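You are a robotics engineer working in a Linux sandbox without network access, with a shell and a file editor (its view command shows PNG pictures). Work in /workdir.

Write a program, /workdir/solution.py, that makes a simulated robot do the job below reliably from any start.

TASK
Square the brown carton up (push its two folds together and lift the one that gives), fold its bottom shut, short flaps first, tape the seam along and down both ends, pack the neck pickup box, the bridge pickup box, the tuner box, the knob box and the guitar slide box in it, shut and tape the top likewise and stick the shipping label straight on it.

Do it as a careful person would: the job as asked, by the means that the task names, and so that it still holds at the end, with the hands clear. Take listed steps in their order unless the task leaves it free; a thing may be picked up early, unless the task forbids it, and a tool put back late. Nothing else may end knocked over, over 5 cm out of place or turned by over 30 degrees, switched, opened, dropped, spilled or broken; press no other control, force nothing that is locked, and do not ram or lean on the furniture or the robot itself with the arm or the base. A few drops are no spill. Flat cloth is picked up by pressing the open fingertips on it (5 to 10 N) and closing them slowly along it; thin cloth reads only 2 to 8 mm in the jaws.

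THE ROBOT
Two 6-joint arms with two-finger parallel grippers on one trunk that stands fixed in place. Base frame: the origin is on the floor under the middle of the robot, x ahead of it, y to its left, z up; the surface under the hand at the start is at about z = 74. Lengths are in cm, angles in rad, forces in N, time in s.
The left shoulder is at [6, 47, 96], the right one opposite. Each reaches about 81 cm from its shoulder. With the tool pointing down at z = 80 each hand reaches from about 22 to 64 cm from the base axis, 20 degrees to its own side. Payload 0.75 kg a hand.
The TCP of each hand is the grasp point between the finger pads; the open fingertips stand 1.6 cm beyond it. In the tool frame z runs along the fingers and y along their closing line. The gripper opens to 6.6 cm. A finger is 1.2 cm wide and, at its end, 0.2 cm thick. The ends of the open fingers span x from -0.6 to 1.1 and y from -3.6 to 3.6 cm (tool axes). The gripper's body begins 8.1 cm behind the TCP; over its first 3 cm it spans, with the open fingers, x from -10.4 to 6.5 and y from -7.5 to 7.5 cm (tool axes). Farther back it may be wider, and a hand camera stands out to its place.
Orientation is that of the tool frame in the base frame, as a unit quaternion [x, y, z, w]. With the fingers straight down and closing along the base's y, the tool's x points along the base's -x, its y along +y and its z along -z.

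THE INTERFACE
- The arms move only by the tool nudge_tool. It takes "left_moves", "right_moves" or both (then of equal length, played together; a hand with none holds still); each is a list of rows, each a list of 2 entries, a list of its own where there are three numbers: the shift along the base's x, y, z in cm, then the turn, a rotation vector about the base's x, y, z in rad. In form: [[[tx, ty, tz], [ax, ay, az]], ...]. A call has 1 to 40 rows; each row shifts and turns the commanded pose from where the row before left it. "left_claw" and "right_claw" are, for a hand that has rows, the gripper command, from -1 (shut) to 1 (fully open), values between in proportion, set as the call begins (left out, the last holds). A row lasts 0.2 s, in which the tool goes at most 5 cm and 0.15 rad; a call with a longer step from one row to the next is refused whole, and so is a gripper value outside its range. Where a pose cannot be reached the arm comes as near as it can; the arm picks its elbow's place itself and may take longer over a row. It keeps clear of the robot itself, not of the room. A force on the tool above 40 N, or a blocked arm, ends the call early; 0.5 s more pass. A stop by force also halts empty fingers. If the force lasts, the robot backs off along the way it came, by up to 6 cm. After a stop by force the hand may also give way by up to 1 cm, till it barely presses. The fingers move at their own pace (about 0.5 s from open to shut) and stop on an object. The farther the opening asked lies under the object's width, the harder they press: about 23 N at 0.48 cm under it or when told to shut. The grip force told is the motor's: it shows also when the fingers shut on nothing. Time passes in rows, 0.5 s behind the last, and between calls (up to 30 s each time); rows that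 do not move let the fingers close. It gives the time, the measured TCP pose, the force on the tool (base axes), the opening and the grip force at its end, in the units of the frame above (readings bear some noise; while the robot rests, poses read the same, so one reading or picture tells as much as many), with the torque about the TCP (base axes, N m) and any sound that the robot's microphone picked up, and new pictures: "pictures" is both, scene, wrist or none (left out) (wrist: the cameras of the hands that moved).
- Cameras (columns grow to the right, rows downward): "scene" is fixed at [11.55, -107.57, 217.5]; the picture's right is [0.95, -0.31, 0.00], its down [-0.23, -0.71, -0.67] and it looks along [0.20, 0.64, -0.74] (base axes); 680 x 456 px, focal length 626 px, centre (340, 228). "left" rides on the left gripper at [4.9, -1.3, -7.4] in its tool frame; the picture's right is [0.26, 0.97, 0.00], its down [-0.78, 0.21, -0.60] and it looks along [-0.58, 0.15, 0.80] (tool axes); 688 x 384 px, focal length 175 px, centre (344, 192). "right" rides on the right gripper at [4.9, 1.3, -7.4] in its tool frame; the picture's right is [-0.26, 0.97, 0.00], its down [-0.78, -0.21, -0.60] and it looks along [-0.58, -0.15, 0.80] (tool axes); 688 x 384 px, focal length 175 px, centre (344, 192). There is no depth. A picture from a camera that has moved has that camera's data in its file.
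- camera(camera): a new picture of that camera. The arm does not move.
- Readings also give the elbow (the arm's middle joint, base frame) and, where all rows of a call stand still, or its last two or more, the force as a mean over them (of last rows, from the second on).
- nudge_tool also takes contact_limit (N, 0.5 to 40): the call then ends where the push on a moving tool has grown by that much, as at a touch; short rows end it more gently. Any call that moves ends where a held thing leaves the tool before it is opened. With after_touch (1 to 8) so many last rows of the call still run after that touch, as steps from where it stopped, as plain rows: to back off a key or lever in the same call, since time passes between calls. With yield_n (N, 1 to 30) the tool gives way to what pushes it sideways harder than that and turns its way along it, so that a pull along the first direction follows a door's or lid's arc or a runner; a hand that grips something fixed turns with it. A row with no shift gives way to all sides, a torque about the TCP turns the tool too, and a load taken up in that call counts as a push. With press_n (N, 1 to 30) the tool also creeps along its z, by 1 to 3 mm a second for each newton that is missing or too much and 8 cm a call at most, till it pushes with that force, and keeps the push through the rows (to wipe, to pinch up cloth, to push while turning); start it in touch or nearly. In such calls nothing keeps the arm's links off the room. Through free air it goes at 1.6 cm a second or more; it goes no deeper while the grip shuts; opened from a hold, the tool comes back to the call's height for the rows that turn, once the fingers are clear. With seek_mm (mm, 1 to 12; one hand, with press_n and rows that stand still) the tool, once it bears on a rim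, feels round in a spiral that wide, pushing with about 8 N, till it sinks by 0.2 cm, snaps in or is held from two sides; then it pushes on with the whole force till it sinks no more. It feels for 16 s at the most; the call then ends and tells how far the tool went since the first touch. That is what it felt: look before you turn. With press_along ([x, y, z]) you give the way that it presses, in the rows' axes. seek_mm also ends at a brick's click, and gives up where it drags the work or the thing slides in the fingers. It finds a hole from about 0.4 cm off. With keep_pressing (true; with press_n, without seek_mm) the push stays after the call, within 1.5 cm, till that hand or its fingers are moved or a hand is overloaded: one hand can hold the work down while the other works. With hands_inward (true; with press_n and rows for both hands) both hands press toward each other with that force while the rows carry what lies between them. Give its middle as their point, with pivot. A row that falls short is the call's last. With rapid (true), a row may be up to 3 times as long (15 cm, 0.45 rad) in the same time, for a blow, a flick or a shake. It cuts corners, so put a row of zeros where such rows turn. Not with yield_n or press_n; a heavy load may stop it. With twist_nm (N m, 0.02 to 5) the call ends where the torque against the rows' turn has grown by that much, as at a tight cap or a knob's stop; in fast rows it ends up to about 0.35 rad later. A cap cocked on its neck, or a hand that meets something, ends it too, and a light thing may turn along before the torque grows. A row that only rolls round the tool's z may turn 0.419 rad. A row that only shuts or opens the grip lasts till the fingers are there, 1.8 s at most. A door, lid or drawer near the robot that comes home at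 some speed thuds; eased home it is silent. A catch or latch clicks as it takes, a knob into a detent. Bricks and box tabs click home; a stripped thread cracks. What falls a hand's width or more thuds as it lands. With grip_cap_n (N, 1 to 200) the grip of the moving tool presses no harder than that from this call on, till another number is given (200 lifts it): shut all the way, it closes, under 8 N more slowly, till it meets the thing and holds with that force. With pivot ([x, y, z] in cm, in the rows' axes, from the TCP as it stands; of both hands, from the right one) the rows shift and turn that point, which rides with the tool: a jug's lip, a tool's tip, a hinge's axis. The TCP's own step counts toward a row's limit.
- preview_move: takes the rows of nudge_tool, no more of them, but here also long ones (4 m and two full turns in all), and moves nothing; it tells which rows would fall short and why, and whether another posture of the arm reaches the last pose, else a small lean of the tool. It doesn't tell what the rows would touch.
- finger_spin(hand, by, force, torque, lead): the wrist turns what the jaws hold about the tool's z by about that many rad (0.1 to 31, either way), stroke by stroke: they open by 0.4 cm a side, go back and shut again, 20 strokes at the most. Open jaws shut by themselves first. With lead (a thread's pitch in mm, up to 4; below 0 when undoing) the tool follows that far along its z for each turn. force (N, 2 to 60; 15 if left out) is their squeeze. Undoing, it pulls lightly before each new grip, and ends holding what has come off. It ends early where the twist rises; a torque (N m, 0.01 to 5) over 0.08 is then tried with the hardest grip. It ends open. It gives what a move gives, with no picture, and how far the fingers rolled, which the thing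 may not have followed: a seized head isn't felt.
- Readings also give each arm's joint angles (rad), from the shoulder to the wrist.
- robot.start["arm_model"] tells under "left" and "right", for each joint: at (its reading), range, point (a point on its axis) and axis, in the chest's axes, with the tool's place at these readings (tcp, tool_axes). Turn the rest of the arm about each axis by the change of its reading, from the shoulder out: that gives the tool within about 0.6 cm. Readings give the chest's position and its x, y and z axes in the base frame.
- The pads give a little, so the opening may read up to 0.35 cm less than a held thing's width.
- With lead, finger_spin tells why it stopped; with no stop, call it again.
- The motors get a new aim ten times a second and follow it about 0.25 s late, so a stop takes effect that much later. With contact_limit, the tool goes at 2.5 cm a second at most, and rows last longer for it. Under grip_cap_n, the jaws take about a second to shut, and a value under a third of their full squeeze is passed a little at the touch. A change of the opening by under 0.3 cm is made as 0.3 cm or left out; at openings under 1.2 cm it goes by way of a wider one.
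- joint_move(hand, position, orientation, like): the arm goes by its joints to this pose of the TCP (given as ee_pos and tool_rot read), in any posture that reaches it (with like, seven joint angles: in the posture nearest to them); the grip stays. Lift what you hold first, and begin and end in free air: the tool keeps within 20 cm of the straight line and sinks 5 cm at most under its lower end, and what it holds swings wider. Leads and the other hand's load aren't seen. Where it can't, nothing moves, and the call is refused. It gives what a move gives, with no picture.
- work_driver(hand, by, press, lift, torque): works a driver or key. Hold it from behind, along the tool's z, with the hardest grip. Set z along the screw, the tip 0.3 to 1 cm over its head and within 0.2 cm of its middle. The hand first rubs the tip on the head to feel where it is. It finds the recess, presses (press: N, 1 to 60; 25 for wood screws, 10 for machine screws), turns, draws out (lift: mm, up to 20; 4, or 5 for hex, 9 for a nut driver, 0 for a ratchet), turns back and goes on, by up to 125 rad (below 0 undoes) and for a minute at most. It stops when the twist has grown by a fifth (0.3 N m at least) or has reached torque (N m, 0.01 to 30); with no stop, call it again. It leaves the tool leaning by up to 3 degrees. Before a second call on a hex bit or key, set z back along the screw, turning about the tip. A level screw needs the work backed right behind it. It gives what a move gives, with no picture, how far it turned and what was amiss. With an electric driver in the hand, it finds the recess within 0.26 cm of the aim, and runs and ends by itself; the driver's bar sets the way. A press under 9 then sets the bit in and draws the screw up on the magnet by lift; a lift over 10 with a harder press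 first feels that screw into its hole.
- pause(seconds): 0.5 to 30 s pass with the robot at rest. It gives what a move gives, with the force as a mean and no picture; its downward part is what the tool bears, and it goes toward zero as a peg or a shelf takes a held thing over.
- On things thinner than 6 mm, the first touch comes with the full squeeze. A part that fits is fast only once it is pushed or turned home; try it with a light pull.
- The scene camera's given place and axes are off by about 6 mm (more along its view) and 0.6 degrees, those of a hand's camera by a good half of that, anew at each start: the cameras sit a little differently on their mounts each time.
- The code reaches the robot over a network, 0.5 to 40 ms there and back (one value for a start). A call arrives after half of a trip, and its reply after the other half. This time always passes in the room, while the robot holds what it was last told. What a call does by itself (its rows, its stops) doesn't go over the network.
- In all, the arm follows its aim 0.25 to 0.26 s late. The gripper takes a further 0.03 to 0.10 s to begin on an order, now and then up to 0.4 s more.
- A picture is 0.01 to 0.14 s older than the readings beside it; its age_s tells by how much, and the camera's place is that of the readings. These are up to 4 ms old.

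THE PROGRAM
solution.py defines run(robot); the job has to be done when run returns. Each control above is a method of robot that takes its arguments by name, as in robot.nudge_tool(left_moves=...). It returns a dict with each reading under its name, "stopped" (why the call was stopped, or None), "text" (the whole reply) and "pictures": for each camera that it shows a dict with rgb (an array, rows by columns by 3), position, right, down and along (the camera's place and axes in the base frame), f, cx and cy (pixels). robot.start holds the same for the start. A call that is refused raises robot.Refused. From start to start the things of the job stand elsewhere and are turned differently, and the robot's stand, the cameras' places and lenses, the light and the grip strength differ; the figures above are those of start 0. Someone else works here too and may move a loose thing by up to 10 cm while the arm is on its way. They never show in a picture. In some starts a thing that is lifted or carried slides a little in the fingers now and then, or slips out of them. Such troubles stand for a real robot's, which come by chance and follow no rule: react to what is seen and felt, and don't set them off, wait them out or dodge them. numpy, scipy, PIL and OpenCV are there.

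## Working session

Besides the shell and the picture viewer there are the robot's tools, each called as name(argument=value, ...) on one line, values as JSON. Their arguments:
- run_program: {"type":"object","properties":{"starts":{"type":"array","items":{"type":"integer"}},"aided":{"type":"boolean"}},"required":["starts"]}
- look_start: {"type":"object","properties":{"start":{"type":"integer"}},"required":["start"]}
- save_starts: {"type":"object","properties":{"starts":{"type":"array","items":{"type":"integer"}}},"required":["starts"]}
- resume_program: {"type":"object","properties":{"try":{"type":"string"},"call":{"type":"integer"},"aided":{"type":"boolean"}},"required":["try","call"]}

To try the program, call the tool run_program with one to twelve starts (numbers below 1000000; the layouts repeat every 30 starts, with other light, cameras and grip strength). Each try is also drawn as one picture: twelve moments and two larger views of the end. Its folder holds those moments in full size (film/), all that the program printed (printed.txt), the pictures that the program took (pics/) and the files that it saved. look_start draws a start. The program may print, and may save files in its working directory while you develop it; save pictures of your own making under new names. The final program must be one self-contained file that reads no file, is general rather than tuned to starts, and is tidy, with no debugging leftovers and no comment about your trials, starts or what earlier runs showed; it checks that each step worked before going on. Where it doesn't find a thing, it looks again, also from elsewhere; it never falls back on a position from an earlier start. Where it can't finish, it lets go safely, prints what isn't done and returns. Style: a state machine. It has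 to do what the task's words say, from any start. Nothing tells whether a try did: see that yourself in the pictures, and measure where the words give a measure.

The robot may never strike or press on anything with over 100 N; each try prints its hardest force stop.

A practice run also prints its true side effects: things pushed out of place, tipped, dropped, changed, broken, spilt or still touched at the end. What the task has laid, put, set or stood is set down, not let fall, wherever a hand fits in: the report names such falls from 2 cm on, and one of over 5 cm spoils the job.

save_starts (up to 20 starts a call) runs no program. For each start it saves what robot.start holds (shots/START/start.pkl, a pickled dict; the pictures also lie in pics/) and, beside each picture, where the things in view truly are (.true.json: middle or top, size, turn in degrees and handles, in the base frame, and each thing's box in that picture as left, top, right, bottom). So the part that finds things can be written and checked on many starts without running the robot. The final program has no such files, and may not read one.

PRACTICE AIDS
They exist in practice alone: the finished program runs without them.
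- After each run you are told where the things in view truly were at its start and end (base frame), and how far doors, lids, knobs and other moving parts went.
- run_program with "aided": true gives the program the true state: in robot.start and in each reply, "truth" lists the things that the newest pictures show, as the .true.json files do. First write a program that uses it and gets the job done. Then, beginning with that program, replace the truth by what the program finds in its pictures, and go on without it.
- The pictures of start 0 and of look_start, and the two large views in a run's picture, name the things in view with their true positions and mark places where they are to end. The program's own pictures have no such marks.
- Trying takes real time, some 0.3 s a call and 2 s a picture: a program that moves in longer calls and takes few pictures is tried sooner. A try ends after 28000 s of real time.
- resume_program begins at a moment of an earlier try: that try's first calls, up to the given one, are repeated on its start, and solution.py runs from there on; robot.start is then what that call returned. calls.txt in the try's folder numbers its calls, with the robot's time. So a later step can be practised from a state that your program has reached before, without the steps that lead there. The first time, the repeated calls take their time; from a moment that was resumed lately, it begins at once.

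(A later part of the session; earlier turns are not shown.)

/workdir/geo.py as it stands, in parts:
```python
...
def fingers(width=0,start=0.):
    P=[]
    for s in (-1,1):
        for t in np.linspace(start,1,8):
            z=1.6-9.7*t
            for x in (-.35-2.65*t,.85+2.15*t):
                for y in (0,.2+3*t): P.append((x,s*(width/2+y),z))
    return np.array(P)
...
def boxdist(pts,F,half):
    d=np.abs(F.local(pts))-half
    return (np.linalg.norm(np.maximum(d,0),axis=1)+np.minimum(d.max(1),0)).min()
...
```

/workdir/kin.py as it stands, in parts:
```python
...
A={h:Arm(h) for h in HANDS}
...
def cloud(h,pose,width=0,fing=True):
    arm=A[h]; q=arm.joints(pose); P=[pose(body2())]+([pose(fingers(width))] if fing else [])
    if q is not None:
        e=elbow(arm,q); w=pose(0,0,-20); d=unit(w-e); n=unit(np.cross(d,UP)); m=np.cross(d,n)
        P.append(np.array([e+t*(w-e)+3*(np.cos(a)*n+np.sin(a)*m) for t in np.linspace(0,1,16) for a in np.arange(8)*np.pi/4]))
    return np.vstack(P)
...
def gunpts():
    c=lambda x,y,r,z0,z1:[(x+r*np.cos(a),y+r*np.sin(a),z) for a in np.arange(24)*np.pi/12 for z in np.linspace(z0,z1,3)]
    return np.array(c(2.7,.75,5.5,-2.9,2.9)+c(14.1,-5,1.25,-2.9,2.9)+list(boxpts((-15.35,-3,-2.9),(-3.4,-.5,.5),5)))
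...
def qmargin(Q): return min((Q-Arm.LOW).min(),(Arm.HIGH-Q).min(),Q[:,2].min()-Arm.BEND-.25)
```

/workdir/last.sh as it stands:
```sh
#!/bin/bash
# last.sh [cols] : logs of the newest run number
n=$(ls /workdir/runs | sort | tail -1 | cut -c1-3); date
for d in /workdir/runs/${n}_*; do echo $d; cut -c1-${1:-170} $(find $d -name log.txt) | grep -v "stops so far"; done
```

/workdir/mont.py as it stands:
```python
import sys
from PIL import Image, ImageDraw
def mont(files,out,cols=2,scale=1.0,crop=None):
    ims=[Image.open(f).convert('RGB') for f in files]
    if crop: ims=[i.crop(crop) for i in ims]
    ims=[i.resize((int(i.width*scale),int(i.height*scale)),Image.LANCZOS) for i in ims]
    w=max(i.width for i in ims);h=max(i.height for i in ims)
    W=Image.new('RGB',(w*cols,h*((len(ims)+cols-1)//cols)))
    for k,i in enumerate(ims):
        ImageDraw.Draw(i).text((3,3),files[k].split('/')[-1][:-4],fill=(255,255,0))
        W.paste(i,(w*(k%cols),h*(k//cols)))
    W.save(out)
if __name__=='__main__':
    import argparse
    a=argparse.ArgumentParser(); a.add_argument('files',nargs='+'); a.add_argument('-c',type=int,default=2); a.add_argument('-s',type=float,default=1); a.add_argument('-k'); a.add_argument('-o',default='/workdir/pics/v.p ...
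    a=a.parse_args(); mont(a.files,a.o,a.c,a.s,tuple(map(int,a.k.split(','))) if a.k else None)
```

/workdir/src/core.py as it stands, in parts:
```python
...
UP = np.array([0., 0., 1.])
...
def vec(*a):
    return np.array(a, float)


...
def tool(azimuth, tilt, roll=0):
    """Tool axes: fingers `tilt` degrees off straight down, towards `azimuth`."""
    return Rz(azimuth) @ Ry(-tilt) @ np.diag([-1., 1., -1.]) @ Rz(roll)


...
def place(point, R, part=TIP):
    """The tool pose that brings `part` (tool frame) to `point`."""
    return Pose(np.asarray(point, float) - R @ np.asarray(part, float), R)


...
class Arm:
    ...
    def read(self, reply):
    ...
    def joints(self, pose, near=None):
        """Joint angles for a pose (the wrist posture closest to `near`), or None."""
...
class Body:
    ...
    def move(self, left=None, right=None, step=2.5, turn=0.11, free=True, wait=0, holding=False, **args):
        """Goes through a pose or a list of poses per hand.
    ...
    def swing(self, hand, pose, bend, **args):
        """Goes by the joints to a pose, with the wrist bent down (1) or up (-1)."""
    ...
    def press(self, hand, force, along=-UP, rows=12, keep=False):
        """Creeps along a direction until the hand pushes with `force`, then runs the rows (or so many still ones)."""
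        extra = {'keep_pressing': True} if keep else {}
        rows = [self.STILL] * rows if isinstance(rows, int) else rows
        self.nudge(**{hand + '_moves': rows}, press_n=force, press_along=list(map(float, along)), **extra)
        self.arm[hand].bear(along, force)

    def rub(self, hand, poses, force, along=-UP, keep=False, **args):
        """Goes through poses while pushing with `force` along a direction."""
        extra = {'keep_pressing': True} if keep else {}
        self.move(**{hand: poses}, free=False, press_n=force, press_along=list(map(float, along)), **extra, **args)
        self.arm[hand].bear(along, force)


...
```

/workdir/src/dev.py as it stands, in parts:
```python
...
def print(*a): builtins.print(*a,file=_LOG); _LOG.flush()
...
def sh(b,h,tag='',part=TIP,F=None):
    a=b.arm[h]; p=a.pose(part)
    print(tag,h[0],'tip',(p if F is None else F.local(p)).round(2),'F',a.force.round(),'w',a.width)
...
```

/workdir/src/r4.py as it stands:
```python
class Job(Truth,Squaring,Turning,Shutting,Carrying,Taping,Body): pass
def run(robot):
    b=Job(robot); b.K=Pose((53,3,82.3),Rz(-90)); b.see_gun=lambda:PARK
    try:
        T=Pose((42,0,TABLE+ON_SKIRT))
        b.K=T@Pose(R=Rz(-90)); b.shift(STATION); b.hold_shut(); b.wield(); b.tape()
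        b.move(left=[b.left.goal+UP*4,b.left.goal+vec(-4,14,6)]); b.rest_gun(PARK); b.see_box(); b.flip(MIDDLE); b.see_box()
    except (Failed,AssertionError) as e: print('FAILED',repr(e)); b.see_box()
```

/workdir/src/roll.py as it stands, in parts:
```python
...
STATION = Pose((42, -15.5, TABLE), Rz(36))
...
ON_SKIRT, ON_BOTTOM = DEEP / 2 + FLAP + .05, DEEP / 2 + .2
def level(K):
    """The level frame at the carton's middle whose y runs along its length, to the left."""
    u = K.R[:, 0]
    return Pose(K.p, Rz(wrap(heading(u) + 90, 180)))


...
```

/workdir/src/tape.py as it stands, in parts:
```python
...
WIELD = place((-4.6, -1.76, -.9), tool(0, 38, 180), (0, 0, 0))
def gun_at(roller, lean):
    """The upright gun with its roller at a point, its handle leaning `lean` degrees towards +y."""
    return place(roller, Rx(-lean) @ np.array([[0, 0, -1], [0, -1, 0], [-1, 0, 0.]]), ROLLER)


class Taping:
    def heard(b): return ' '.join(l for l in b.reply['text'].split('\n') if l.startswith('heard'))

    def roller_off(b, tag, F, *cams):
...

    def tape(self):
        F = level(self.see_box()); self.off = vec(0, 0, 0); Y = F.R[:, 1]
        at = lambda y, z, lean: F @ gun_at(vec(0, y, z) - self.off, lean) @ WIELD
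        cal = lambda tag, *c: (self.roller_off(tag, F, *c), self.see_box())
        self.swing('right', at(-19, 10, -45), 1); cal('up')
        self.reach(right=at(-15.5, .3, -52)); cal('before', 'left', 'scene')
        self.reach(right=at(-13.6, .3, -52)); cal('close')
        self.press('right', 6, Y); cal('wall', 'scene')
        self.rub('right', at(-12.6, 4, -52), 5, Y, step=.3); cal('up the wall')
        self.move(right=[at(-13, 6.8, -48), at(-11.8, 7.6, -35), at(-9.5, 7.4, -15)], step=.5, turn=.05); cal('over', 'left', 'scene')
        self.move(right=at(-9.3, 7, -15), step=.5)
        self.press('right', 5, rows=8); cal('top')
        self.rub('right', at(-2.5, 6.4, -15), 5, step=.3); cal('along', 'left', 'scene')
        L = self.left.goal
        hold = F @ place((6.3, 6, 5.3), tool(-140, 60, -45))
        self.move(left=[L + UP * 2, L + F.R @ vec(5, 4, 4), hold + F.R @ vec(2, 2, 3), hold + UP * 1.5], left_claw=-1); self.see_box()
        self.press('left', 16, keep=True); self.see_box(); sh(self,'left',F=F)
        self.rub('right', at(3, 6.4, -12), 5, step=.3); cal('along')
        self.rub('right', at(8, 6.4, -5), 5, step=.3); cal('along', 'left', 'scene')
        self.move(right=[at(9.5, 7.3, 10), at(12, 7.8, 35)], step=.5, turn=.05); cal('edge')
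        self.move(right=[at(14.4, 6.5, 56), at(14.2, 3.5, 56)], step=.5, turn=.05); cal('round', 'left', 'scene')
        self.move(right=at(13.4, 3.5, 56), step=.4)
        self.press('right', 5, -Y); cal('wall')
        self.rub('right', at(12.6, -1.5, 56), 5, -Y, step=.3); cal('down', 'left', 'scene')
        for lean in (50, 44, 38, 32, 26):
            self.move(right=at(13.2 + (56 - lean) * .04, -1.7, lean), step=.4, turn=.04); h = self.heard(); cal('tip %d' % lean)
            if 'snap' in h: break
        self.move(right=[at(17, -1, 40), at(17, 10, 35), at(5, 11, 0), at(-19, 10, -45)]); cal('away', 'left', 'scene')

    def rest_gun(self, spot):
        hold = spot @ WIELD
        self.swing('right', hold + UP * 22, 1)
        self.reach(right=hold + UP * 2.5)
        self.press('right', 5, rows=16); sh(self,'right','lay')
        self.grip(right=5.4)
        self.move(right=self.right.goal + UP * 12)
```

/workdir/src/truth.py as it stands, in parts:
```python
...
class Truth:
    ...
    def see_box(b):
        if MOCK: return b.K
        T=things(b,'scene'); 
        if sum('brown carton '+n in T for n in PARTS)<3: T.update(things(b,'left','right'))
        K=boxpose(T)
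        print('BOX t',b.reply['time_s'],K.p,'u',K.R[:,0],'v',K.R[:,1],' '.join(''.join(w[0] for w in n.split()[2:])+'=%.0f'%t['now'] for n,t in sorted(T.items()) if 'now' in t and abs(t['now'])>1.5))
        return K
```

View /workdir/runs/087_start7/film.png

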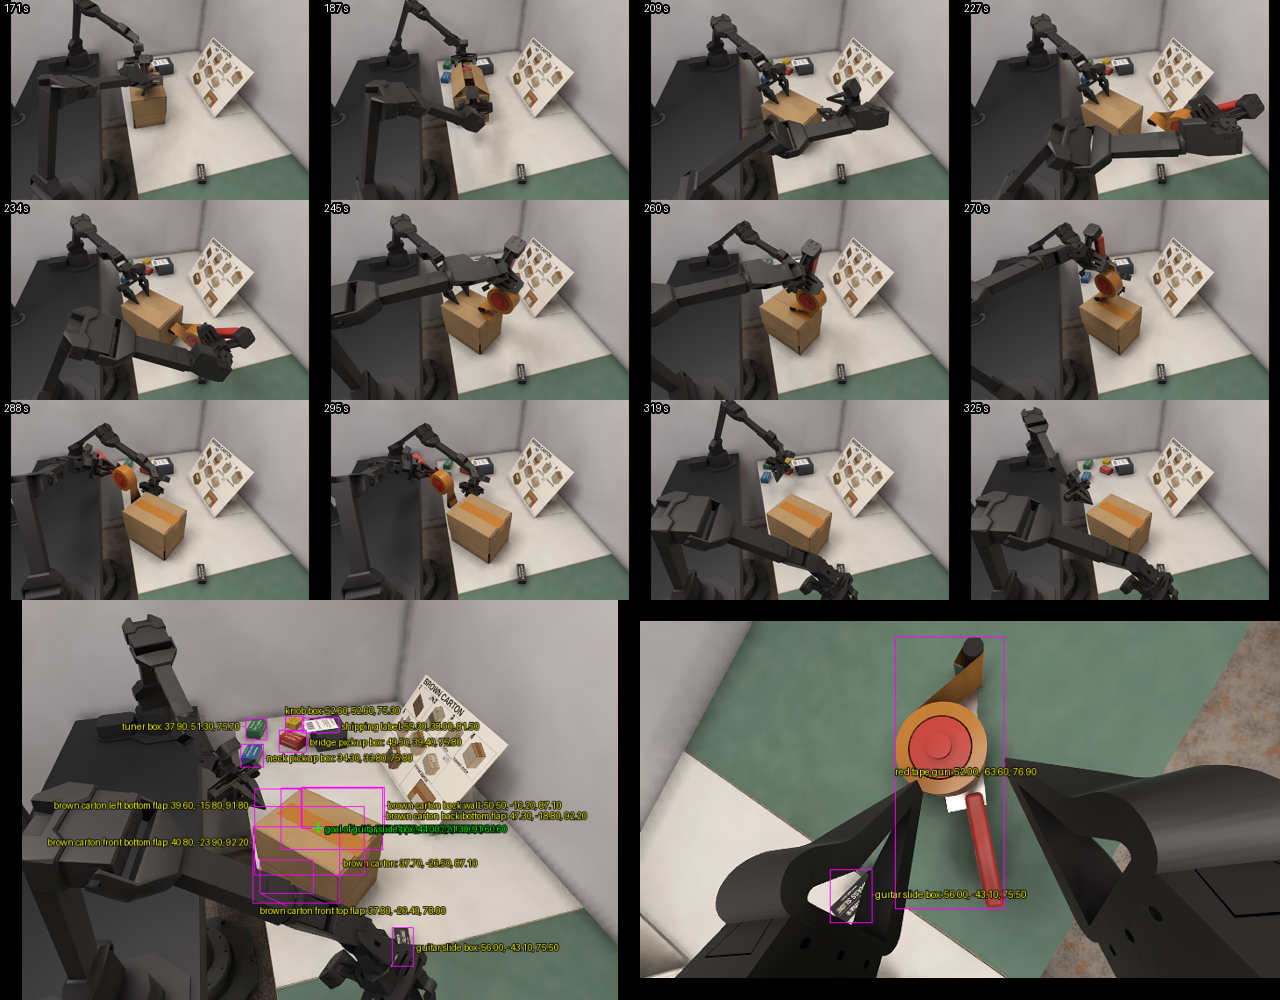

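```bash
cd /workdir; grep -n "25[3-9]\.\|26[0-1]\." runs/087_start7/calls.txt; ls runs/087_start7/pics | grep png | tr '\n' ' '
```

```text
175:175 254.0 s nudge_tool
176:176 254.0 s camera
177:177 254.1 s camera
178:178 254.1 s camera
179:179 257.2 s nudge_tool
180:180 257.2 s camera
181:181 260.1 s nudge_tool
182:182 260.1 s camera
145_scene.png 152_scene.png 154_scene.png 156_scene.png 158_scene.png 160_scene.png 162_scene.png 169_scene.png 171_scene.png 178_scene.png 180_scene.png 181_scene.png 186_left.png 187_scene.png 188_scene.png 190_scene.png 191_scene.png 193_scene.png 194_scene.png 196_scene.png 197_scene.png 199_left.png 200_scene.png 201_scene.png 204_scene.png 205_scene.png 207_left.png 208_scene.png 209_scene.png 211_scene.png 213_scene.png 215_scene.png 216_scene.png 218_left.png 219_scene.png 220_scene.png 222_scene.png 223_scene.png 225_left.png 226_scene.png 227_scene.png 230_scene.png 231_scene.png 233_left.png 234_scene.png 235_scene.png 237_scene.png 238_scene.png 240_left.png 241_scene.png 242_scene.png 251_scene.png 252_scene.png 254_scene.png 
```

```bash
cd /workdir/runs/087_start7/pics; python3 /workdir/mont.py 209_scene.png 211_scene.png 213_scene.png 223_scene.png -c 2 -s 2 -k 150,80,480,340
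```

```text
(no output)
```

View /workdir/pics/v.png

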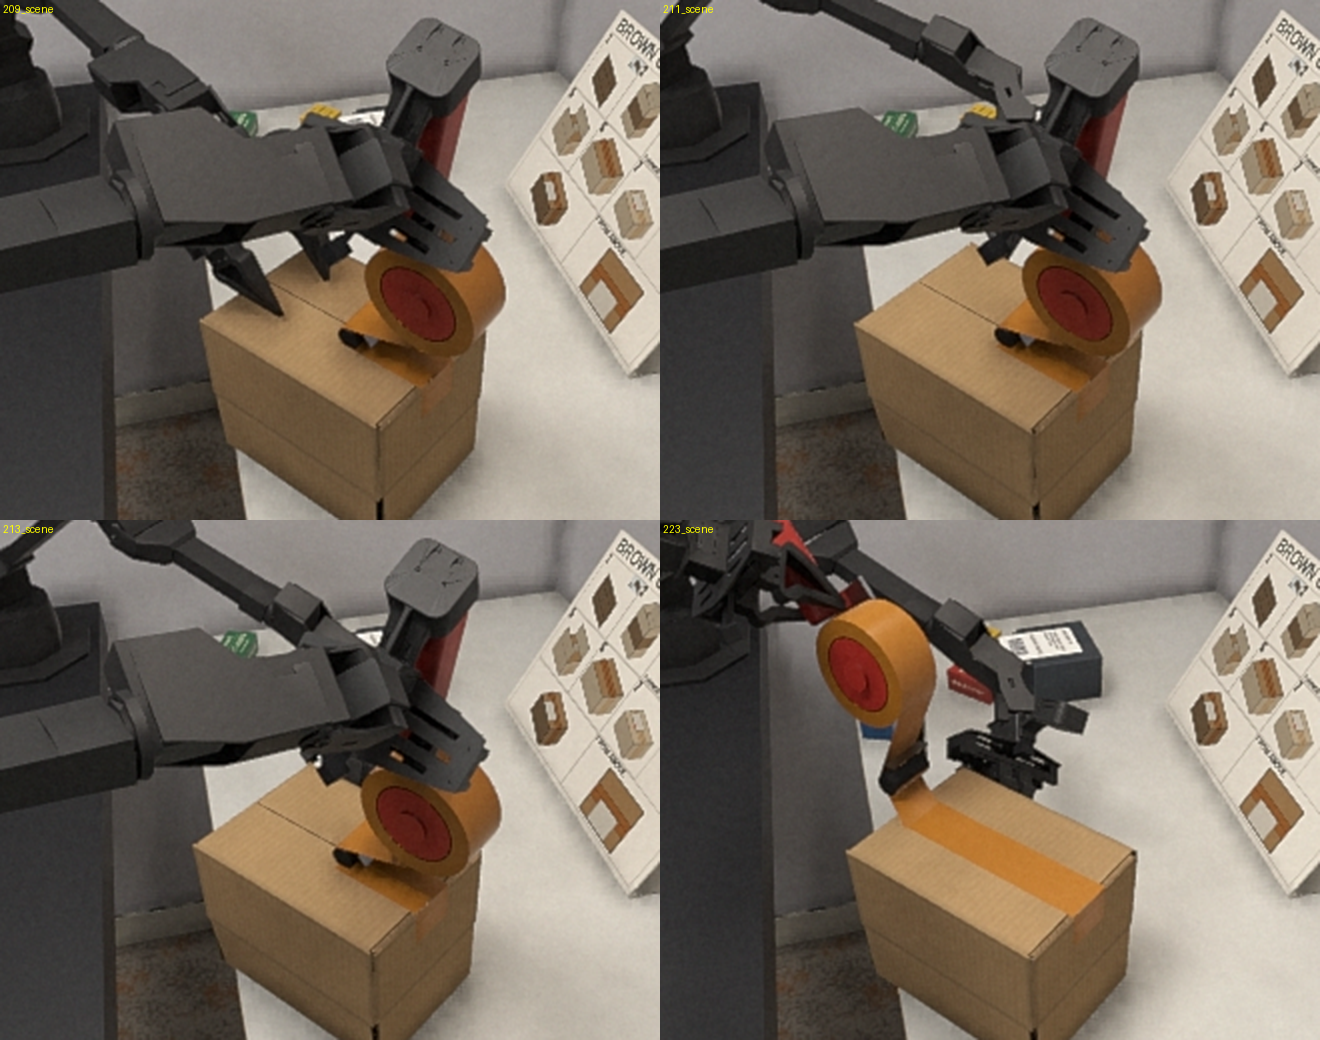

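```bash
cd /workdir; cat > q.py <<'EOF'
exec(open('/workdir/kin.py').read())
for f in ('square','roll','shut','tape'): exec(open(f'/workdir/src/{f}.py').read())
def reach(h,p): return 60.1-np.linalg.norm(p(0,0,-19.98)-A[h].shoulder)
obs={}
for zc in (ON_SKIRT,ON_BOTTOM):
    F=STATION+UP*zc
    K=[(-2.5,6.4,-15),(0,6.4,-13),(3,6.4,-12),(5.5,6.4,-8),(8,6.4,-5),(9.5,7.3,10),(11,7.6,22),(12,7.8,35),(14.4,6.5,56),(12.6,2,56),(12.6,-1.5,56),(15,-1.5,50),(17,10,35)]
    G=[F@gun_at(vec(0,y,z),l) for y,z,l in K]
    obs[zc]=cKDTree(np.vstack([np.vstack([g(gunpts()),cloud('right',g@WIELD,2.2)]) for g in G]))
R=[]
for y in (-1,2,5,8):
 for az in range(-170,-89,10):
  for tilt in (25,32,40,48,56,64):
   for roll in range(-180,180,15):
    r=[]
    for zc in obs:
        F=STATION+UP*zc; P=F@place((5.2,y,5.3),tool(az,tilt,roll)); q=A['left'].joints(P)
        if q is None or reach('left',P)<1.5 or qmargin(q[None])<.25 or q[4]<.3: r=None;break
        c=np.vstack([cloud('left',P,0,False),P(fingers(0,.4))])
        r.append((obs[zc].query(c)[0].min(),boxdist(c,F,vec(8.3,11.3,5.2)),reach('left',P)))
    if r: r=np.min(r,0); R.append((min(r[0],r[1]+1),y,az,tilt,roll,*r))
R.sort(reverse=True)
for r in R[:14]: print(np.array(r))
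print()
for r in [r for r in R if r[3]<=40][:8]: print(np.array(r))
EOF
python3 q.py
```

```text
[   2.38    8.   -150.     48.    150.      2.64    1.38    2.39]
[   2.22    8.   -150.     48.    135.      2.78    1.22    2.43]
[   2.22    8.   -140.     56.   -105.      2.24    1.22    5.82]
[   2.2     8.   -150.     48.    120.      2.53    1.2     2.45]
[   2.18    8.   -140.     56.    -90.      2.41    1.18    5.78]
[   2.1     8.   -140.     56.    -15.      2.29    1.1     5.85]
[   2.06    8.   -140.     56.      0.      2.5     1.06    5.9 ]
[   1.99    8.   -140.     64.   -105.      3.17    0.99    6.83]
[   1.96    8.   -140.     48.    -75.      1.96    1.41    4.47]
[   1.94    8.   -140.     56.    165.      2.45    0.94    6.15]
[   1.92    8.   -140.     56.   -120.      2.57    0.92    5.86]
[   1.9     8.   -140.     56.   -180.      2.68    0.9     6.1 ]
[   1.86    8.   -140.     56.    -75.      2.71    0.86    5.77]
[   1.85    8.   -140.     48.   -180.      1.85    1.46    4.83]

[   1.01    8.   -140.     40.    -75.      1.01    1.96    2.96]
[   0.83    8.   -140.     40.   -135.      0.83    1.69    3.14]
[   0.75    8.   -120.     40.    -30.      0.75    1.81    6.37]
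[   0.72    8.   -140.     40.    -90.      0.72    2.18    2.98]
[   0.7     8.   -140.     40.   -120.      0.7     1.82    3.08]
[   0.69    8.   -140.     40.   -180.      0.69    2.01    3.33]
[   0.69    8.   -140.     40.    -15.      0.69    1.99    3.01]
[   0.67    8.   -130.     40.    -90.      0.67    2.2     4.89]
```

```bash
cd /workdir; python3 - <<'EOF'
s=open('src/tape.py').read()
a=s.index('    def tape(self)'); b=s.index('    def rest_gun')
s=s[:a]+'''    def tape(self):
        F = level(self.see_box()); self.off = vec(0, 0, 0); Y = F.R[:, 1]
        at = lambda y, z, lean: F @ gun_at(vec(0, y, z) - self.off, lean) @ WIELD
        cal = lambda tag, *c: self.roller_off(tag, F, *c)
        self.swing('right', at(-18, 9, -45), 1); cal('up', 'left', 'right', 'scene')
        self.reach(right=at(-15.5, .3, -52)); cal('before', 'left', 'right', 'scene')
        self.reach(right=at(-13.6, .3, -52))
        self.press('right', 6, Y); cal('wall', 'right', 'scene')
        self.rub('right', at(-12.6, 4, -52), 5, Y, step=.3)
        self.move(right=[at(-13, 6.8, -48), at(-11.8, 7.6, -35), at(-9.5, 7.4, -15)], step=.5, turn=.05); cal('over', 'left', 'right', 'scene')
        self.move(right=at(-9.3, 7, -15), step=.5)
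        self.press('right', 5, rows=8)
        self.rub('right', at(-2.5, 6.4, -15), 5, step=.3); cal('along', 'left', 'right', 'scene')
        L = self.left.goal
        hold = lambda F: F @ place((4.9, 7.5, 5.3), tool(-140, 54))
        self.move(left=[L + UP * 2, L + F.R @ vec(3, 4, 3), hold(F) + F.R @ vec(1, 1, 2.5)], left_claw=-1)
        G = level(self.see_box())
        self.reach(left=hold(G) + UP * 1.2); sh(self,'left',F=G)
        self.press('left', 16, keep=True); self.see_box(); sh(self,'left',F=G)
        self.rub('right', at(3, 6.4, -12), 5, step=.3)
        self.rub('right', at(8, 6.4, -5), 5, step=.3); cal('along', 'right', 'scene')
        self.move(right=[at(9.5, 7.3, 10), at(12, 7.8, 35)], step=.5, turn=.05)
        self.move(right=[at(14.4, 6.5, 56), at(14.2, 3.5, 56)], step=.5, turn=.05); cal('round', 'right', 'scene'); self.see_box()
        self.move(right=at(13.4, 3.5, 56), step=.4)
        self.press('right', 5, -Y)
        self.rub('right', at(12.6, -1, 56), 5, -Y, step=.3); cal('down', 'right', 'scene'); self.see_box(); sh(self,'left',F=G)
        for y in (14.5, 16, 17.5, 19):
            self.move(right=at(y, -1.5, 50), step=.5, turn=.04); h = self.heard(); print('away', y)
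            if 'snap' in h: break
        self.move(right=[at(17, -1, 45), at(17, 10, 35), at(5, 11, 0), at(-18, 10, -45)]); cal('away', 'left', 'scene')

'''+s[b:]
open('src/tape.py','w').write(s)
EOF
./mk.sh src/square.py src/truth.py src/roll.py src/shut.py src/tape.py src/r4.py; LQ="[-0.52,0.2,1.7,-0.95,0.8,1.7]" RQ="[0.52,0.2,1.7,0.95,0.8,-1.7]" python3 mock.py 7; grep -n "22[0-9]\.\|21[0-9]\." runs/087_start7/calls.txt; sed -i 's/b.shift(STATION); b.hold_shut(); b.wield(); //; s/T=Pose((42,0,TABLE+ON_SKIRT))/T=STATION+UP*ON_SKIRT/' src/r4.py; ./mk.sh src/square.py src/truth.py src/roll.py src/shut.py src/tape.py src/r4.py
```

```text
mock ok 84 calls 196 s
142:142 214.5 s nudge_tool
143:143 216.3 s nudge_tool
144:144 217.0 s nudge_tool
145:145 218.9 s nudge_tool
146:146 221.3 s nudge_tool
147:147 221.3 s camera
148:148 226.7 s nudge_tool
149:149 226.7 s camera
150:150 226.7 s camera
151:151 228.3 s nudge_tool
152:152 229.0 s nudge_tool
153:153 229.7 s nudge_tool
```

resume_program(try="087_start7", call=146, aided=true)

```text
start 7: the program ran to its end; ended at 329 s after 69 calls; force stops 0; side effects: none; picture: runs/088_start7/film.png
truly, at the start (base frame, cm): neck pickup box middle [34.3, 33.8, 75.8], turned -113.0 degrees; brown carton inside top [44.3, 14.0, 82.3], turned -90.0 degrees; bridge pickup box middle [49.5, 39.4, 75.8], turned 130.0 degrees; tuner box middle [37.9, 51.3, 75.7], turned 65.0 degrees; knob box middle [52.6, 52.6, 75.3], turned -135.0 degrees; guitar slide box middle [56.0, -43.1, 75.5], turned 74.0 degrees; shipping label middle [59.3, 38.0, 81.5], turned -90.0 degrees; brown carton back bottom flap middle [39.7, -2.0, 75.1], turned to 0.0 degrees (shut 90.0, open 0.0); brown carton right bottom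 flap middle [40.1, -5.0, 74.5], turned to -0.0 degrees (shut 90.0, open 0.0); brown carton front bottom flap middle [39.7, 14.0, 74.2], turned to 0.0 degrees (shut 90.0, open 0.0); brown carton left bottom flap middle [40.1, 17.0, 74.8], turned to 0.0 degrees (shut 90.0, open 0.0); brown carton back wall middle [48.8, -2.0, 75.1], turned to 178.0 degrees (shut 90.0, open 0.0); brown carton right wall middle [48.8, -5.0, 74.5], turned to 2.0 degrees (shut 90.0, open 0.0); brown carton left wall middle [48.8, 17.0, 74.8], turned to 2.0 degrees (shut 90.0, open 0.0); brown carton back top flap middle [57.9, -2.0, 75.1], turned to 0.0 degrees (shut 90.0, open 0.0); brown carton right top flap middle [57.5, -5.0, 74.5], turned to -0.0 degrees (shut 90.0, open 0.0)
truly, at the end (base frame, cm): brown carton middle [35.7, -20.9, 87.1], turned -53.0 degrees; neck pickup box middle [34.3, 33.8, 75.8], turned -113.0 degrees; brown carton inside top [42.2, -15.9, 91.6], turned -53.0 degrees; bridge pickup box middle [49.5, 39.4, 75.8], turned 130.0 degrees; tuner box middle [37.9, 51.3, 75.7], turned 65.0 degrees; knob box middle [52.6, 52.6, 75.3], turned -135.0 degrees; guitar slide box middle [56.0, -43.1, 75.5], turned 74.0 degrees; shipping label middle [59.3, 38.0, 81.5], turned -90.0 degrees; red tape gun middle [52.0, -63.5, 76.9], turned -49.0 degrees; brown carton left wall middle [35.5, -7.1, 87.1], turned to 89.5 degrees (shut 90.0, open 0.0); brown carton left bottom flap middle [37.9, -10.3, 91.8], turned to 90.0 degrees (shut 90.0, open 0.0); brown carton left top flap middle [35.5, -7.1, 78.4], turned to 0.0 degrees (shut 90.0, open 0.0); brown carton back wall middle [48.8, -11.1, 87.1], turned to 90.5 degrees (shut 90.0, open 0.0); brown carton back bottom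 flap middle [45.5, -13.5, 92.2], turned to 90.3 degrees (shut 90.0, open 0.0); brown carton back top flap middle [48.7, -11.1, 78.0], turned to 1.6 degrees (shut 90.0, open 0.0); brown carton front bottom flap middle [38.9, -18.4, 92.2], turned to 90.1 degrees (shut 90.0, open 0.0)
truly, parts that move: brown carton back bottom flap turns from 90 (shut) to 0 (open) degrees: 0 at the start, 0 to 90.3 on the way, 90.3 at the end; brown carton right bottom flap turns from 90 (shut) to 0 (open) degrees: -0 at the start, -0 to 90 on the way, 90 at the end; brown carton front bottom flap turns from 90 (shut) to 0 (open) degrees: 0 at the start, 0 to 90.2 on the way, 90.1 at the end; brown carton left bottom flap turns from 90 (shut) to 0 (open) degrees: 0 at the start, 0 to 90 on the way, 90 at the end; brown carton back wall turns from 90 (shut) to 0 (open) degrees: 178 at the start, 89.9 to 178 on the way, 90.5 at the end; brown carton right wall turns from 90 (shut) to 0 (open) degrees: 2 at the start, 2 to 90.1 on the way, 89.5 at the end; brown carton left wall turns from 90 (shut) to 0 (open) degrees: 2 at the start, 2 to 90.1 on the way, 89.5 at the end; brown carton back top flap turns from 90 (shut) to 0 (open) degrees: 0 at the start, 0 to 1.6 on the way, 1.6 at the end
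```

```bash
cd /workdir; ./last.sh 150 | sed 's/ lw=.*//'
```

```text
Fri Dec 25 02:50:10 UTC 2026
/workdir/runs/088_start7
BOX t 221.3 [ 42.06 -16.07  87.11] u [ 0.6 -0.8 -0. ] v [ 0.  0. -1.] bbf=90 bw=90 fbf=89 lbf=90
up t 226.6 roller [ -0.77 -18.81   9.89] L=-45 F [-15.   5.  -7.] w 2.17 true [  0.37 -19.59   9.93] L=-43
before t 228.9 roller [ -0.85 -14.7    0.18] L=-52 F [-11.   3.  -3.] w 2.17 true [  0.77 -15.31   0.53] L=-51
wall t 234.7 roller [ -1.41 -11.96  -0.93] L=-51 F [16. -7. -8.] w 2.17 true [  0.29 -12.58  -0.66] L=-50
  TXT ['heard: rip']
  TXT ['heard: rip']
over t 246.0 roller [-1.01 -5.73  8.12] L=-19 F [12.  2. -2.] w 2.19 true [ 0.88 -6.82  8.09] L=-15
  TXT ['heard: rip']
  TXT ['heard: rip, rip, rip']
along t 255.2 roller [-1.15 -1.52  6.36] L=-15 F [6. 1. 3.] w 2.17 true [ 0.36 -2.06  6.59] L=-13
  TXT ['heard: rip']
BOX t 258.4 [ 42.29 -15.9   87.12] u [ 0.6 -0.8 -0. ] v [-0. -0. -1.] bbf=90 bw=90 fbf=90 lbf=90
 l tip [4.86 7.5  6.58] F [ 1. -3. -6.] w 0.0
BOX t 264.2 [ 42.25 -15.9   87.12] u [ 0.6 -0.8 -0. ] v [-0. -0. -1.] bbf=90 bw=90 fbf=90 lbf=90
 l tip [4.7  6.75 5.87] F [ 7. -6. 15.] w 0.0
  TXT ['heard: rip, rip']
  TXT ['heard: rip, rip']
along t 274.1 roller [-0.49  8.08  6.3 ] L=-4 F [-0. -4.  4.] w 2.17 true [0.84 6.84 6.47] L=-1
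  TXT ['heard: rip']
round t 287.4 roller [-0.94 15.06  3.54] L=56 F [ 0. -1. -2.] w 2.19 true [ 0.44 14.59  4.73] L=59
BOX t 287.4 [ 42.24 -15.96  87.11] u [ 0.6 -0.8  0. ] v [ 0. -0. -1.] bbf=90 bw=90 fbf=90 lbf=90
  TXT ['heard: snap, rip']
  TXT ['heard: rip']
down t 295.2 roller [-0.87 12.38 -1.48] L=54 F [-4.  5. -0.] w 2.25 true [ 0.38 12.75 -0.99] L=52
BOX t 295.2 [ 42.25 -15.98  87.12] u [ 0.6 -0.8 -0. ] v [-0. -0. -1.] bbf=90 bw=90 fbf=90 lbf=90
 l tip [4.81 6.68 5.86] F [ 1. -0. 17.] w 0.0
away 14.5
away 16
away 17.5
away 19
  TXT ['heard: snap']
away t 307.6 roller [ -1.02 -19.17   9.14] L=-44 F [-14.   4.  -7.] w 2.19 true [  0.8  -19.74   9.31] L=-43
lay r tip [ 48.74 -62.48  75.49] F [-8.  3.  6.] w 2.17
BOX t 324.5 [ 42.24 -16.    87.14] u [ 0.6 -0.8  0. ] v [ 0. -0. -1.] bbf=90 btf=2 bw=90 fbf=90 lbf=90
BOX t 324.5 [ 42.24 -16.    87.14] u [ 0.6 -0.8  0. ] v [ 0. -0. -1.] bbf=90 btf=2 bw=90 fbf=90 lbf=90
  TXT ["left hand out of reach, approached as far as the arm can: row 19 (row 19: the arm can't take that pose from this posture; short by 0.6 cm and 
FAILED Failed('a pose is out of reach')
BOX t 328.9 [ 42.24 -16.    87.14] u [ 0.6 -0.8  0. ] v [ 0. -0. -1.] bbf=90 btf=2 bw=90 fbf=90 lbf=90
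```

```bash
cd /workdir/runs/088_start7/pics; ls *.png | tr '\n' ' '; sed -n 165,200p ../calls.txt | tr '\n' ';'; python3 /workdir/mont.py $(ls *right.png) -c 2
```

```text
181_scene.png 183_left.png 184_right.png 185_scene.png 188_left.png 189_right.png 190_scene.png 196_right.png 197_scene.png 200_left.png 201_right.png 202_scene.png 206_left.png 207_right.png 208_scene.png 210_scene.png 216_scene.png 219_right.png 220_scene.png 223_right.png 224_scene.png 225_scene.png 229_right.png 230_scene.png 231_scene.png 237_left.png 238_scene.png 247_scene.png 248_scene.png 250_scene.png 165 246.0 s nudge_tool;166 246.0 s camera;167 246.1 s camera;168 246.1 s camera;169 247.8 s nudge_tool;170 249.9 s nudge_tool;171 255.2 s nudge_tool;172 255.2 s camera;173 255.3 s camera;174 255.3 s camera;175 258.4 s nudge_tool;176 258.4 s camera;177 259.1 s nudge_tool;178 259.9 s nudge_tool;179 260.6 s nudge_tool;180 261.3 s nudge_tool;181 264.2 s nudge_tool;182 264.2 s camera;183 268.8 s nudge_tool;184 274.1 s nudge_tool;185 274.1 s camera;186 274.1 s camera;187 282.0 s nudge_tool;188 287.4 s nudge_tool;189 287.4 s camera;190 287.4 s camera;191 287.4 s camera;192 288.9 s nudge_tool;193 291.9 s nudge_tool;194 295.2 s nudge_tool;195 295.2 s camera;196 295.2 s camera;197 295.2 s camera;198 296.1 s nudge_tool;199 297.9 s nudge_tool;200 299.2 s nudge_tool;
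```

View /workdir/pics/v.png

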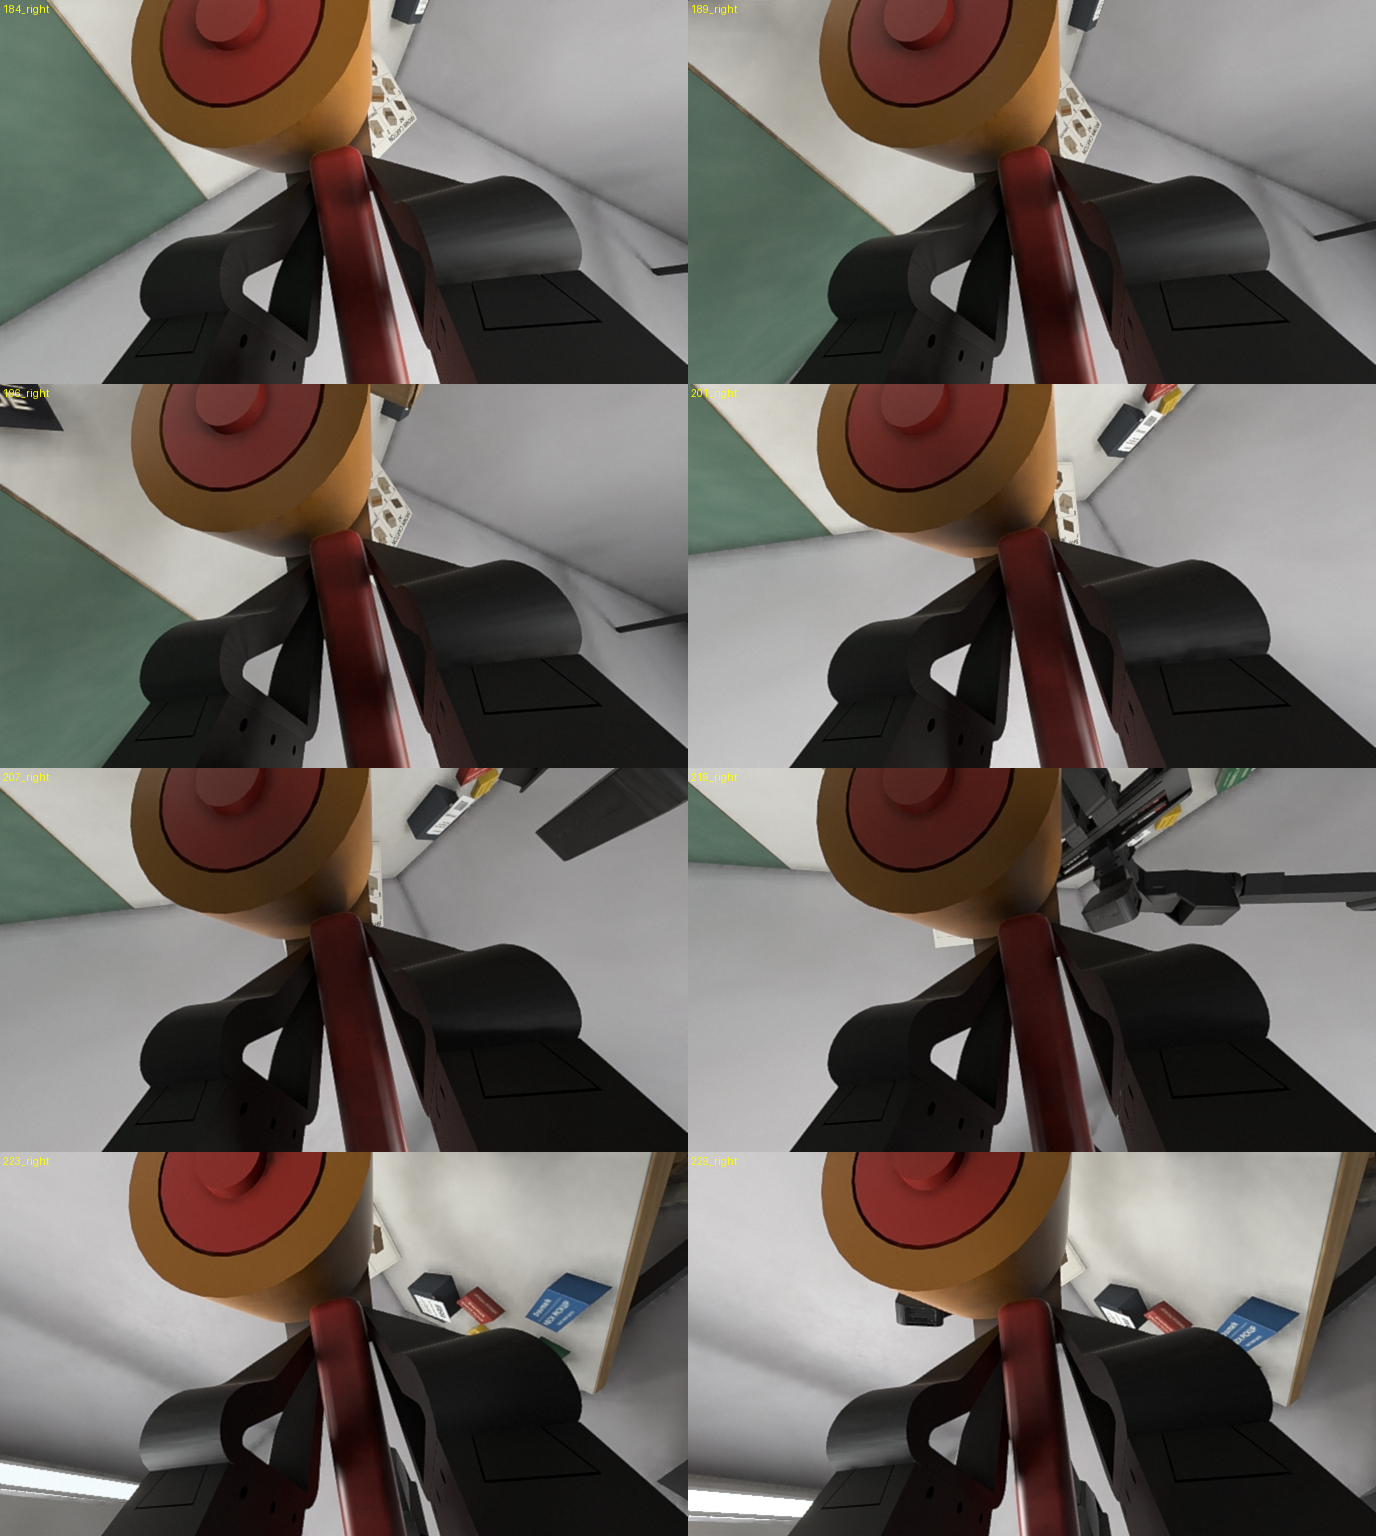

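```bash
cd /workdir/runs/088_start7/pics; python3 /workdir/mont.py 220_scene.png 224_scene.png 230_scene.png 238_scene.png -c 4 -s 1.3 -k 150,80,410,340 -o /tmp/a.png; python3 /workdir/mont.py 183_left.png 188_left.png 200_left.png 237_left.png -c 2 -o /tmp/b.png; python3 -c "
from PIL import Image
a=Image.open('/tmp/a.png');b=Image.open('/tmp/b.png');W=Image.new('RGB',(max(a.width,b.width),a.height+b.height));W.paste(a);W.paste(b,(0,a.height));W.save('/workdir/pics/v.png')"; sed -n 1,60p /workdir/src/tx.py /workdir/src/gunx.py
```

```text
class Job(Truth,Squaring,Turning,Shutting,Body): pass
def gunpose(roller,lean,az=0):
    R=Rz(az)@Ry(-lean)@np.array([[0,1,0],[0,0,-1],[-1,0,0.]])
    return place(roller,R,(14.1,-5,0))
def roller(b): return (b.right.pose@GRIP.inv())(14.1,-5,0)
def tg(b,tag,F,*cams):
    G=b.right.pose@GRIP.inv(); x=F.R.T@G.R[:,0]
    T=things(b,*(cams or ('scene',)))
    g=T.get('red tape gun'); s=''
    if g and not MOCK:
        c,h=F.local(g['centre']),F.local(g['handles'][0]); d=h-c; L=np.degrees(np.arctan2(d[1],d[2]))-10.6; a=np.radians(L)
        s='true %s L=%.0f'%(c+vec(-d[0]*1.5,5*np.cos(a)-14.1*np.sin(a),-14.1*np.cos(a)-5*np.sin(a)),L)
    print(tag,'t',b.reply['time_s'],'roller',F.local(roller(b)),'L=%.0f'%np.degrees(np.arctan2(-x[1],-x[2])),'F',b.right.force.round(),'w',b.right.width,s,[t for n,t in T.items() if 'tape' in n and 'gun' not in n] or '')
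    return None if not s else c+vec(-d[0]*1.5,5*np.cos(a)-14.1*np.sin(a),-14.1*np.cos(a)-5*np.sin(a))-F.local(roller(b))
def heard(b): return ' '.join(l for l in b.reply['text'].split('\n') if l.startswith('heard'))
def gunpose(roller,lean,az=0):
    R=Rz(az)@Ry(-lean)@np.array([[0,1,0],[0,0,-1],[-1,0,0.]])
    return place(roller,R,(14.1,-5,0))
GRIP=place((-4.6,-1.76,-.9),tool(0,35,0),(0,0,0))
def tr(b,tag=''):
    print(tag,[(t['name'],t.get('centre'),t.get('size') if 'gun' not in t['name'] else '',t.get('foot_top_z'),t.get('handles')) for t in b.reply['truth'] if 'tape' in t['name']])
```

View /workdir/pics/v.png

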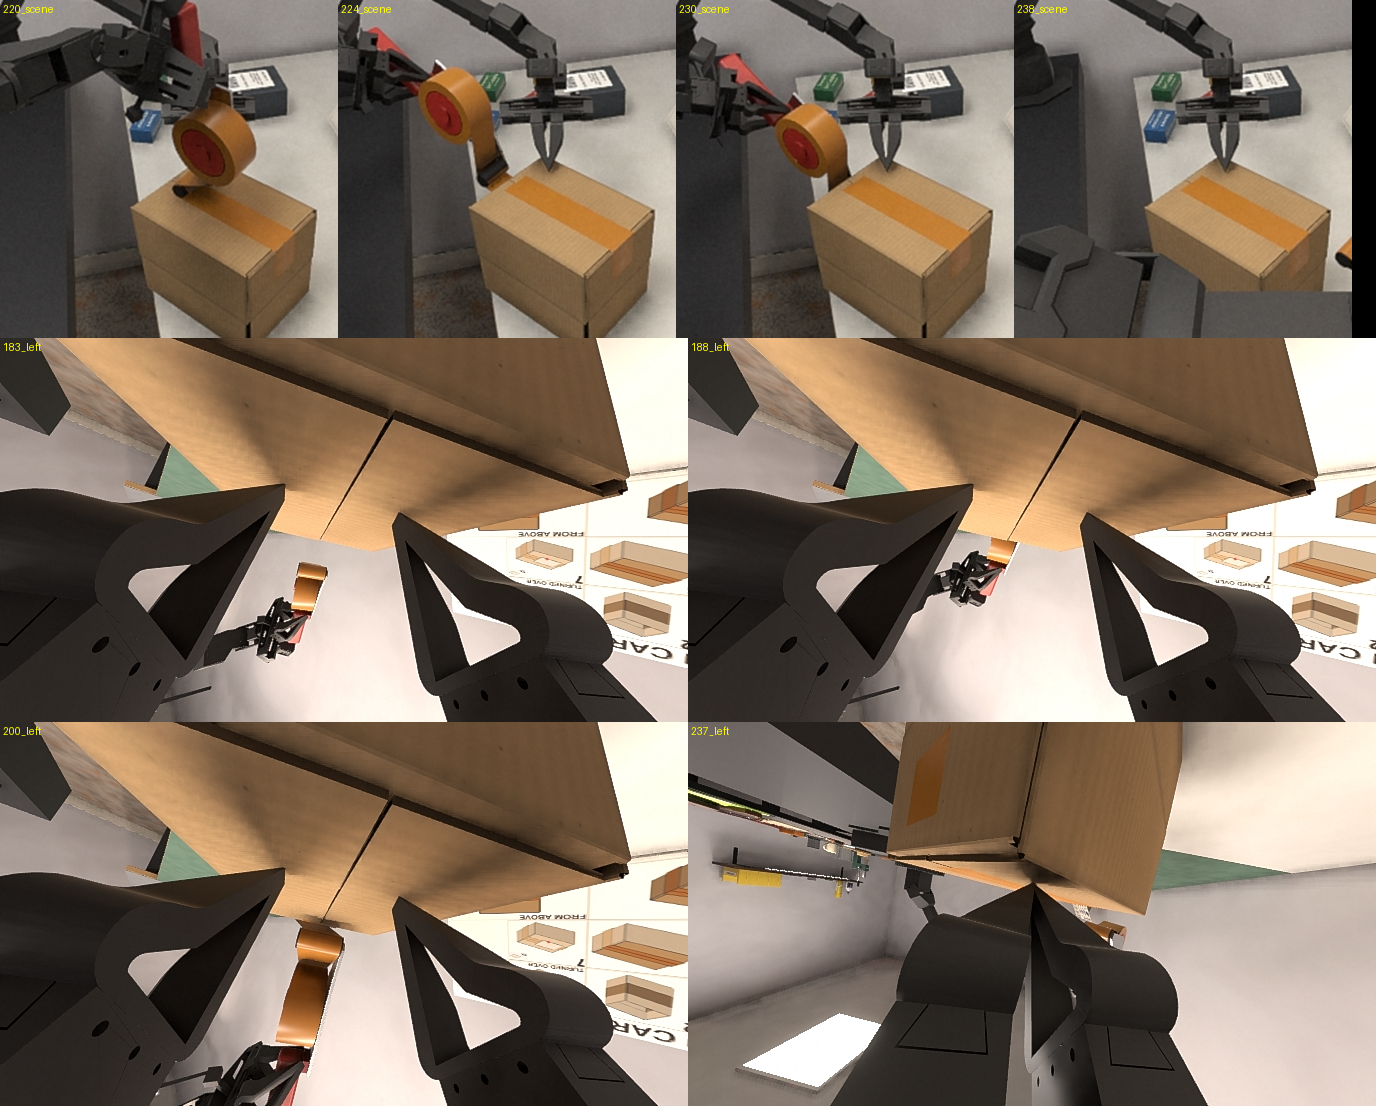

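```bash
cd /workdir; for f in $(grep -l snap $(find runs -name log.txt) | sort); do echo "== $f"; grep -v "^BOX\|stops so far" $f | grep -B3 -A1 snap | cut -c1-150 | sed 's/ F \[[^]]*\] w [0-9.]*//'; done; grep -v "^BOX\|stops so far" $(find runs/081* -name log.txt) | grep -A14 "^edge" | cut -c1-150| sed 's/ F \[[^]]*\] w [0-9.]*//'
```

```text
== runs/069_start7/log.txt
    [ 1.09  0.26  1.32 -0.73  1.02  1.34]
beyond t 252.0 roller [-2.22 19.48  4.33] L=-14 true [ 0.01 18.41  4.75] L=-12 
    [ 1.17  0.57  0.9  -0.74  1.16  1.35]
  TXT ['heard: snap']
tip -30 t 253.2 roller [-2.75 21.63  5.39] L=-32 true [-0.41 20.34  5.47] L=-30 
== runs/070_start7/log.txt
  TXT ['heard: rip']
 l tip [-7.54  4.6   5.2 ]
  TXT ['heard: rip, rip, rip, rip, rip, rip']
  TXT ['heard: snap']
along t 250.1 roller [-3.16 12.21  4.06] L=-16 true [-0.81 12.15  5.15] L=-18 
== runs/071_start7/log.txt
  TXT ['heard: rip, rip']
along t 263.3 roller [-1.03  8.69  5.4 ] L=-18 true [0.88 8.64 6.55] L=-21 
    [ 1.03  0.14  1.55 -0.82  0.86  1.52]
  TXT ['heard: rip, snap']
beyond t 269.7 roller [-2.68 17.65  3.79] L=-9 true [-0.9  16.24  4.21] L=-6 
== runs/081_start7/log.txt
tip 38 t 284.9 roller [-0.64 14.31 -2.64] L=38 true [-0.17 13.84 -1.72] L=39
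tip 32 t 286.4 roller [-0.1 14.6 -2.6] L=32 true [ 0.48 13.95 -1.67] L=33
tip 26 t 287.8 roller [-0.44 15.01 -2.72] L=26 true [ 0.14 14.16 -1.74] L=27
  TXT ['heard: snap']
away t 295.0 roller [ -0.16 -18.45   9.12] L=-45 true [ -0.02 -19.03   9.52] L=-44
== runs/087_start7/log.txt
round t 284.0 roller [-1.08 14.82  2.67] L=56 true [ 0.05 14.34  3.83] L=59
wall t 288.1 roller [-1.07 10.22  1.65] L=56 true [0.36 9.72 2.84] L=58
down t 292.2 roller [-1.24  7.76 -2.69] L=56 true [ 0.18  7.18 -1.35] L=59
  TXT ['heard: snap']
tip 50 t 295.4 roller [-0.74 14.1  -2.5 ] L=50 true [ 0.42 13.31 -1.15] L=53
== runs/088_start7/log.txt
along t 274.1 roller [-0.49  8.08  6.3 ] L=-4 true [0.84 6.84 6.47] L=-1
  TXT ['heard: rip']
round t 287.4 roller [-0.94 15.06  3.54] L=56 true [ 0.44 14.59  4.73] L=59
  TXT ['heard: snap, rip']
  TXT ['heard: rip']
--
away 16
away 17.5
away 19
  TXT ['heard: snap']
away t 307.6 roller [ -1.02 -19.17   9.14] L=-44 true [  0.8  -19.74   9.31] L=-43
edge t 266.8 roller [-0.69 13.57  6.73] L=35 true [-0.11 12.5   7.83] L=39
round t 272.6 roller [-0.3  15.04  2.68] L=56 true [ 0.01 14.56  3.95] L=59
  TXT ['heard: rip']
wall t 276.9 roller [-0.3  12.68  1.43] L=55 true [ 0.18 12.1   2.74] L=57
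  TXT ['heard: rip']
down t 280.6 roller [ 0.09 12.4  -2.05] L=54 true [ 0.5  12.21 -1.  ] L=55
tip 50 t 281.6 roller [-0.01 12.42 -2.76] L=52 true [ 0.48 12.18 -1.79] L=52
tip 44 t 283.1 roller [-0.35 12.82 -3.19] L=46 true [ 0.25 12.36 -2.18] L=47
tip 38 t 284.9 roller [-0.64 14.31 -2.64] L=38 true [-0.17 13.84 -1.72] L=39
tip 32 t 286.4 roller [-0.1 14.6 -2.6] L=32 true [ 0.48 13.95 -1.67] L=33
tip 26 t 287.8 roller [-0.44 15.01 -2.72] L=26 true [ 0.14 14.16 -1.74] L=27
  TXT ['heard: snap']
away t 295.0 roller [ -0.16 -18.45   9.12] L=-45 true [ -0.02 -19.03   9.52] L=-44
```

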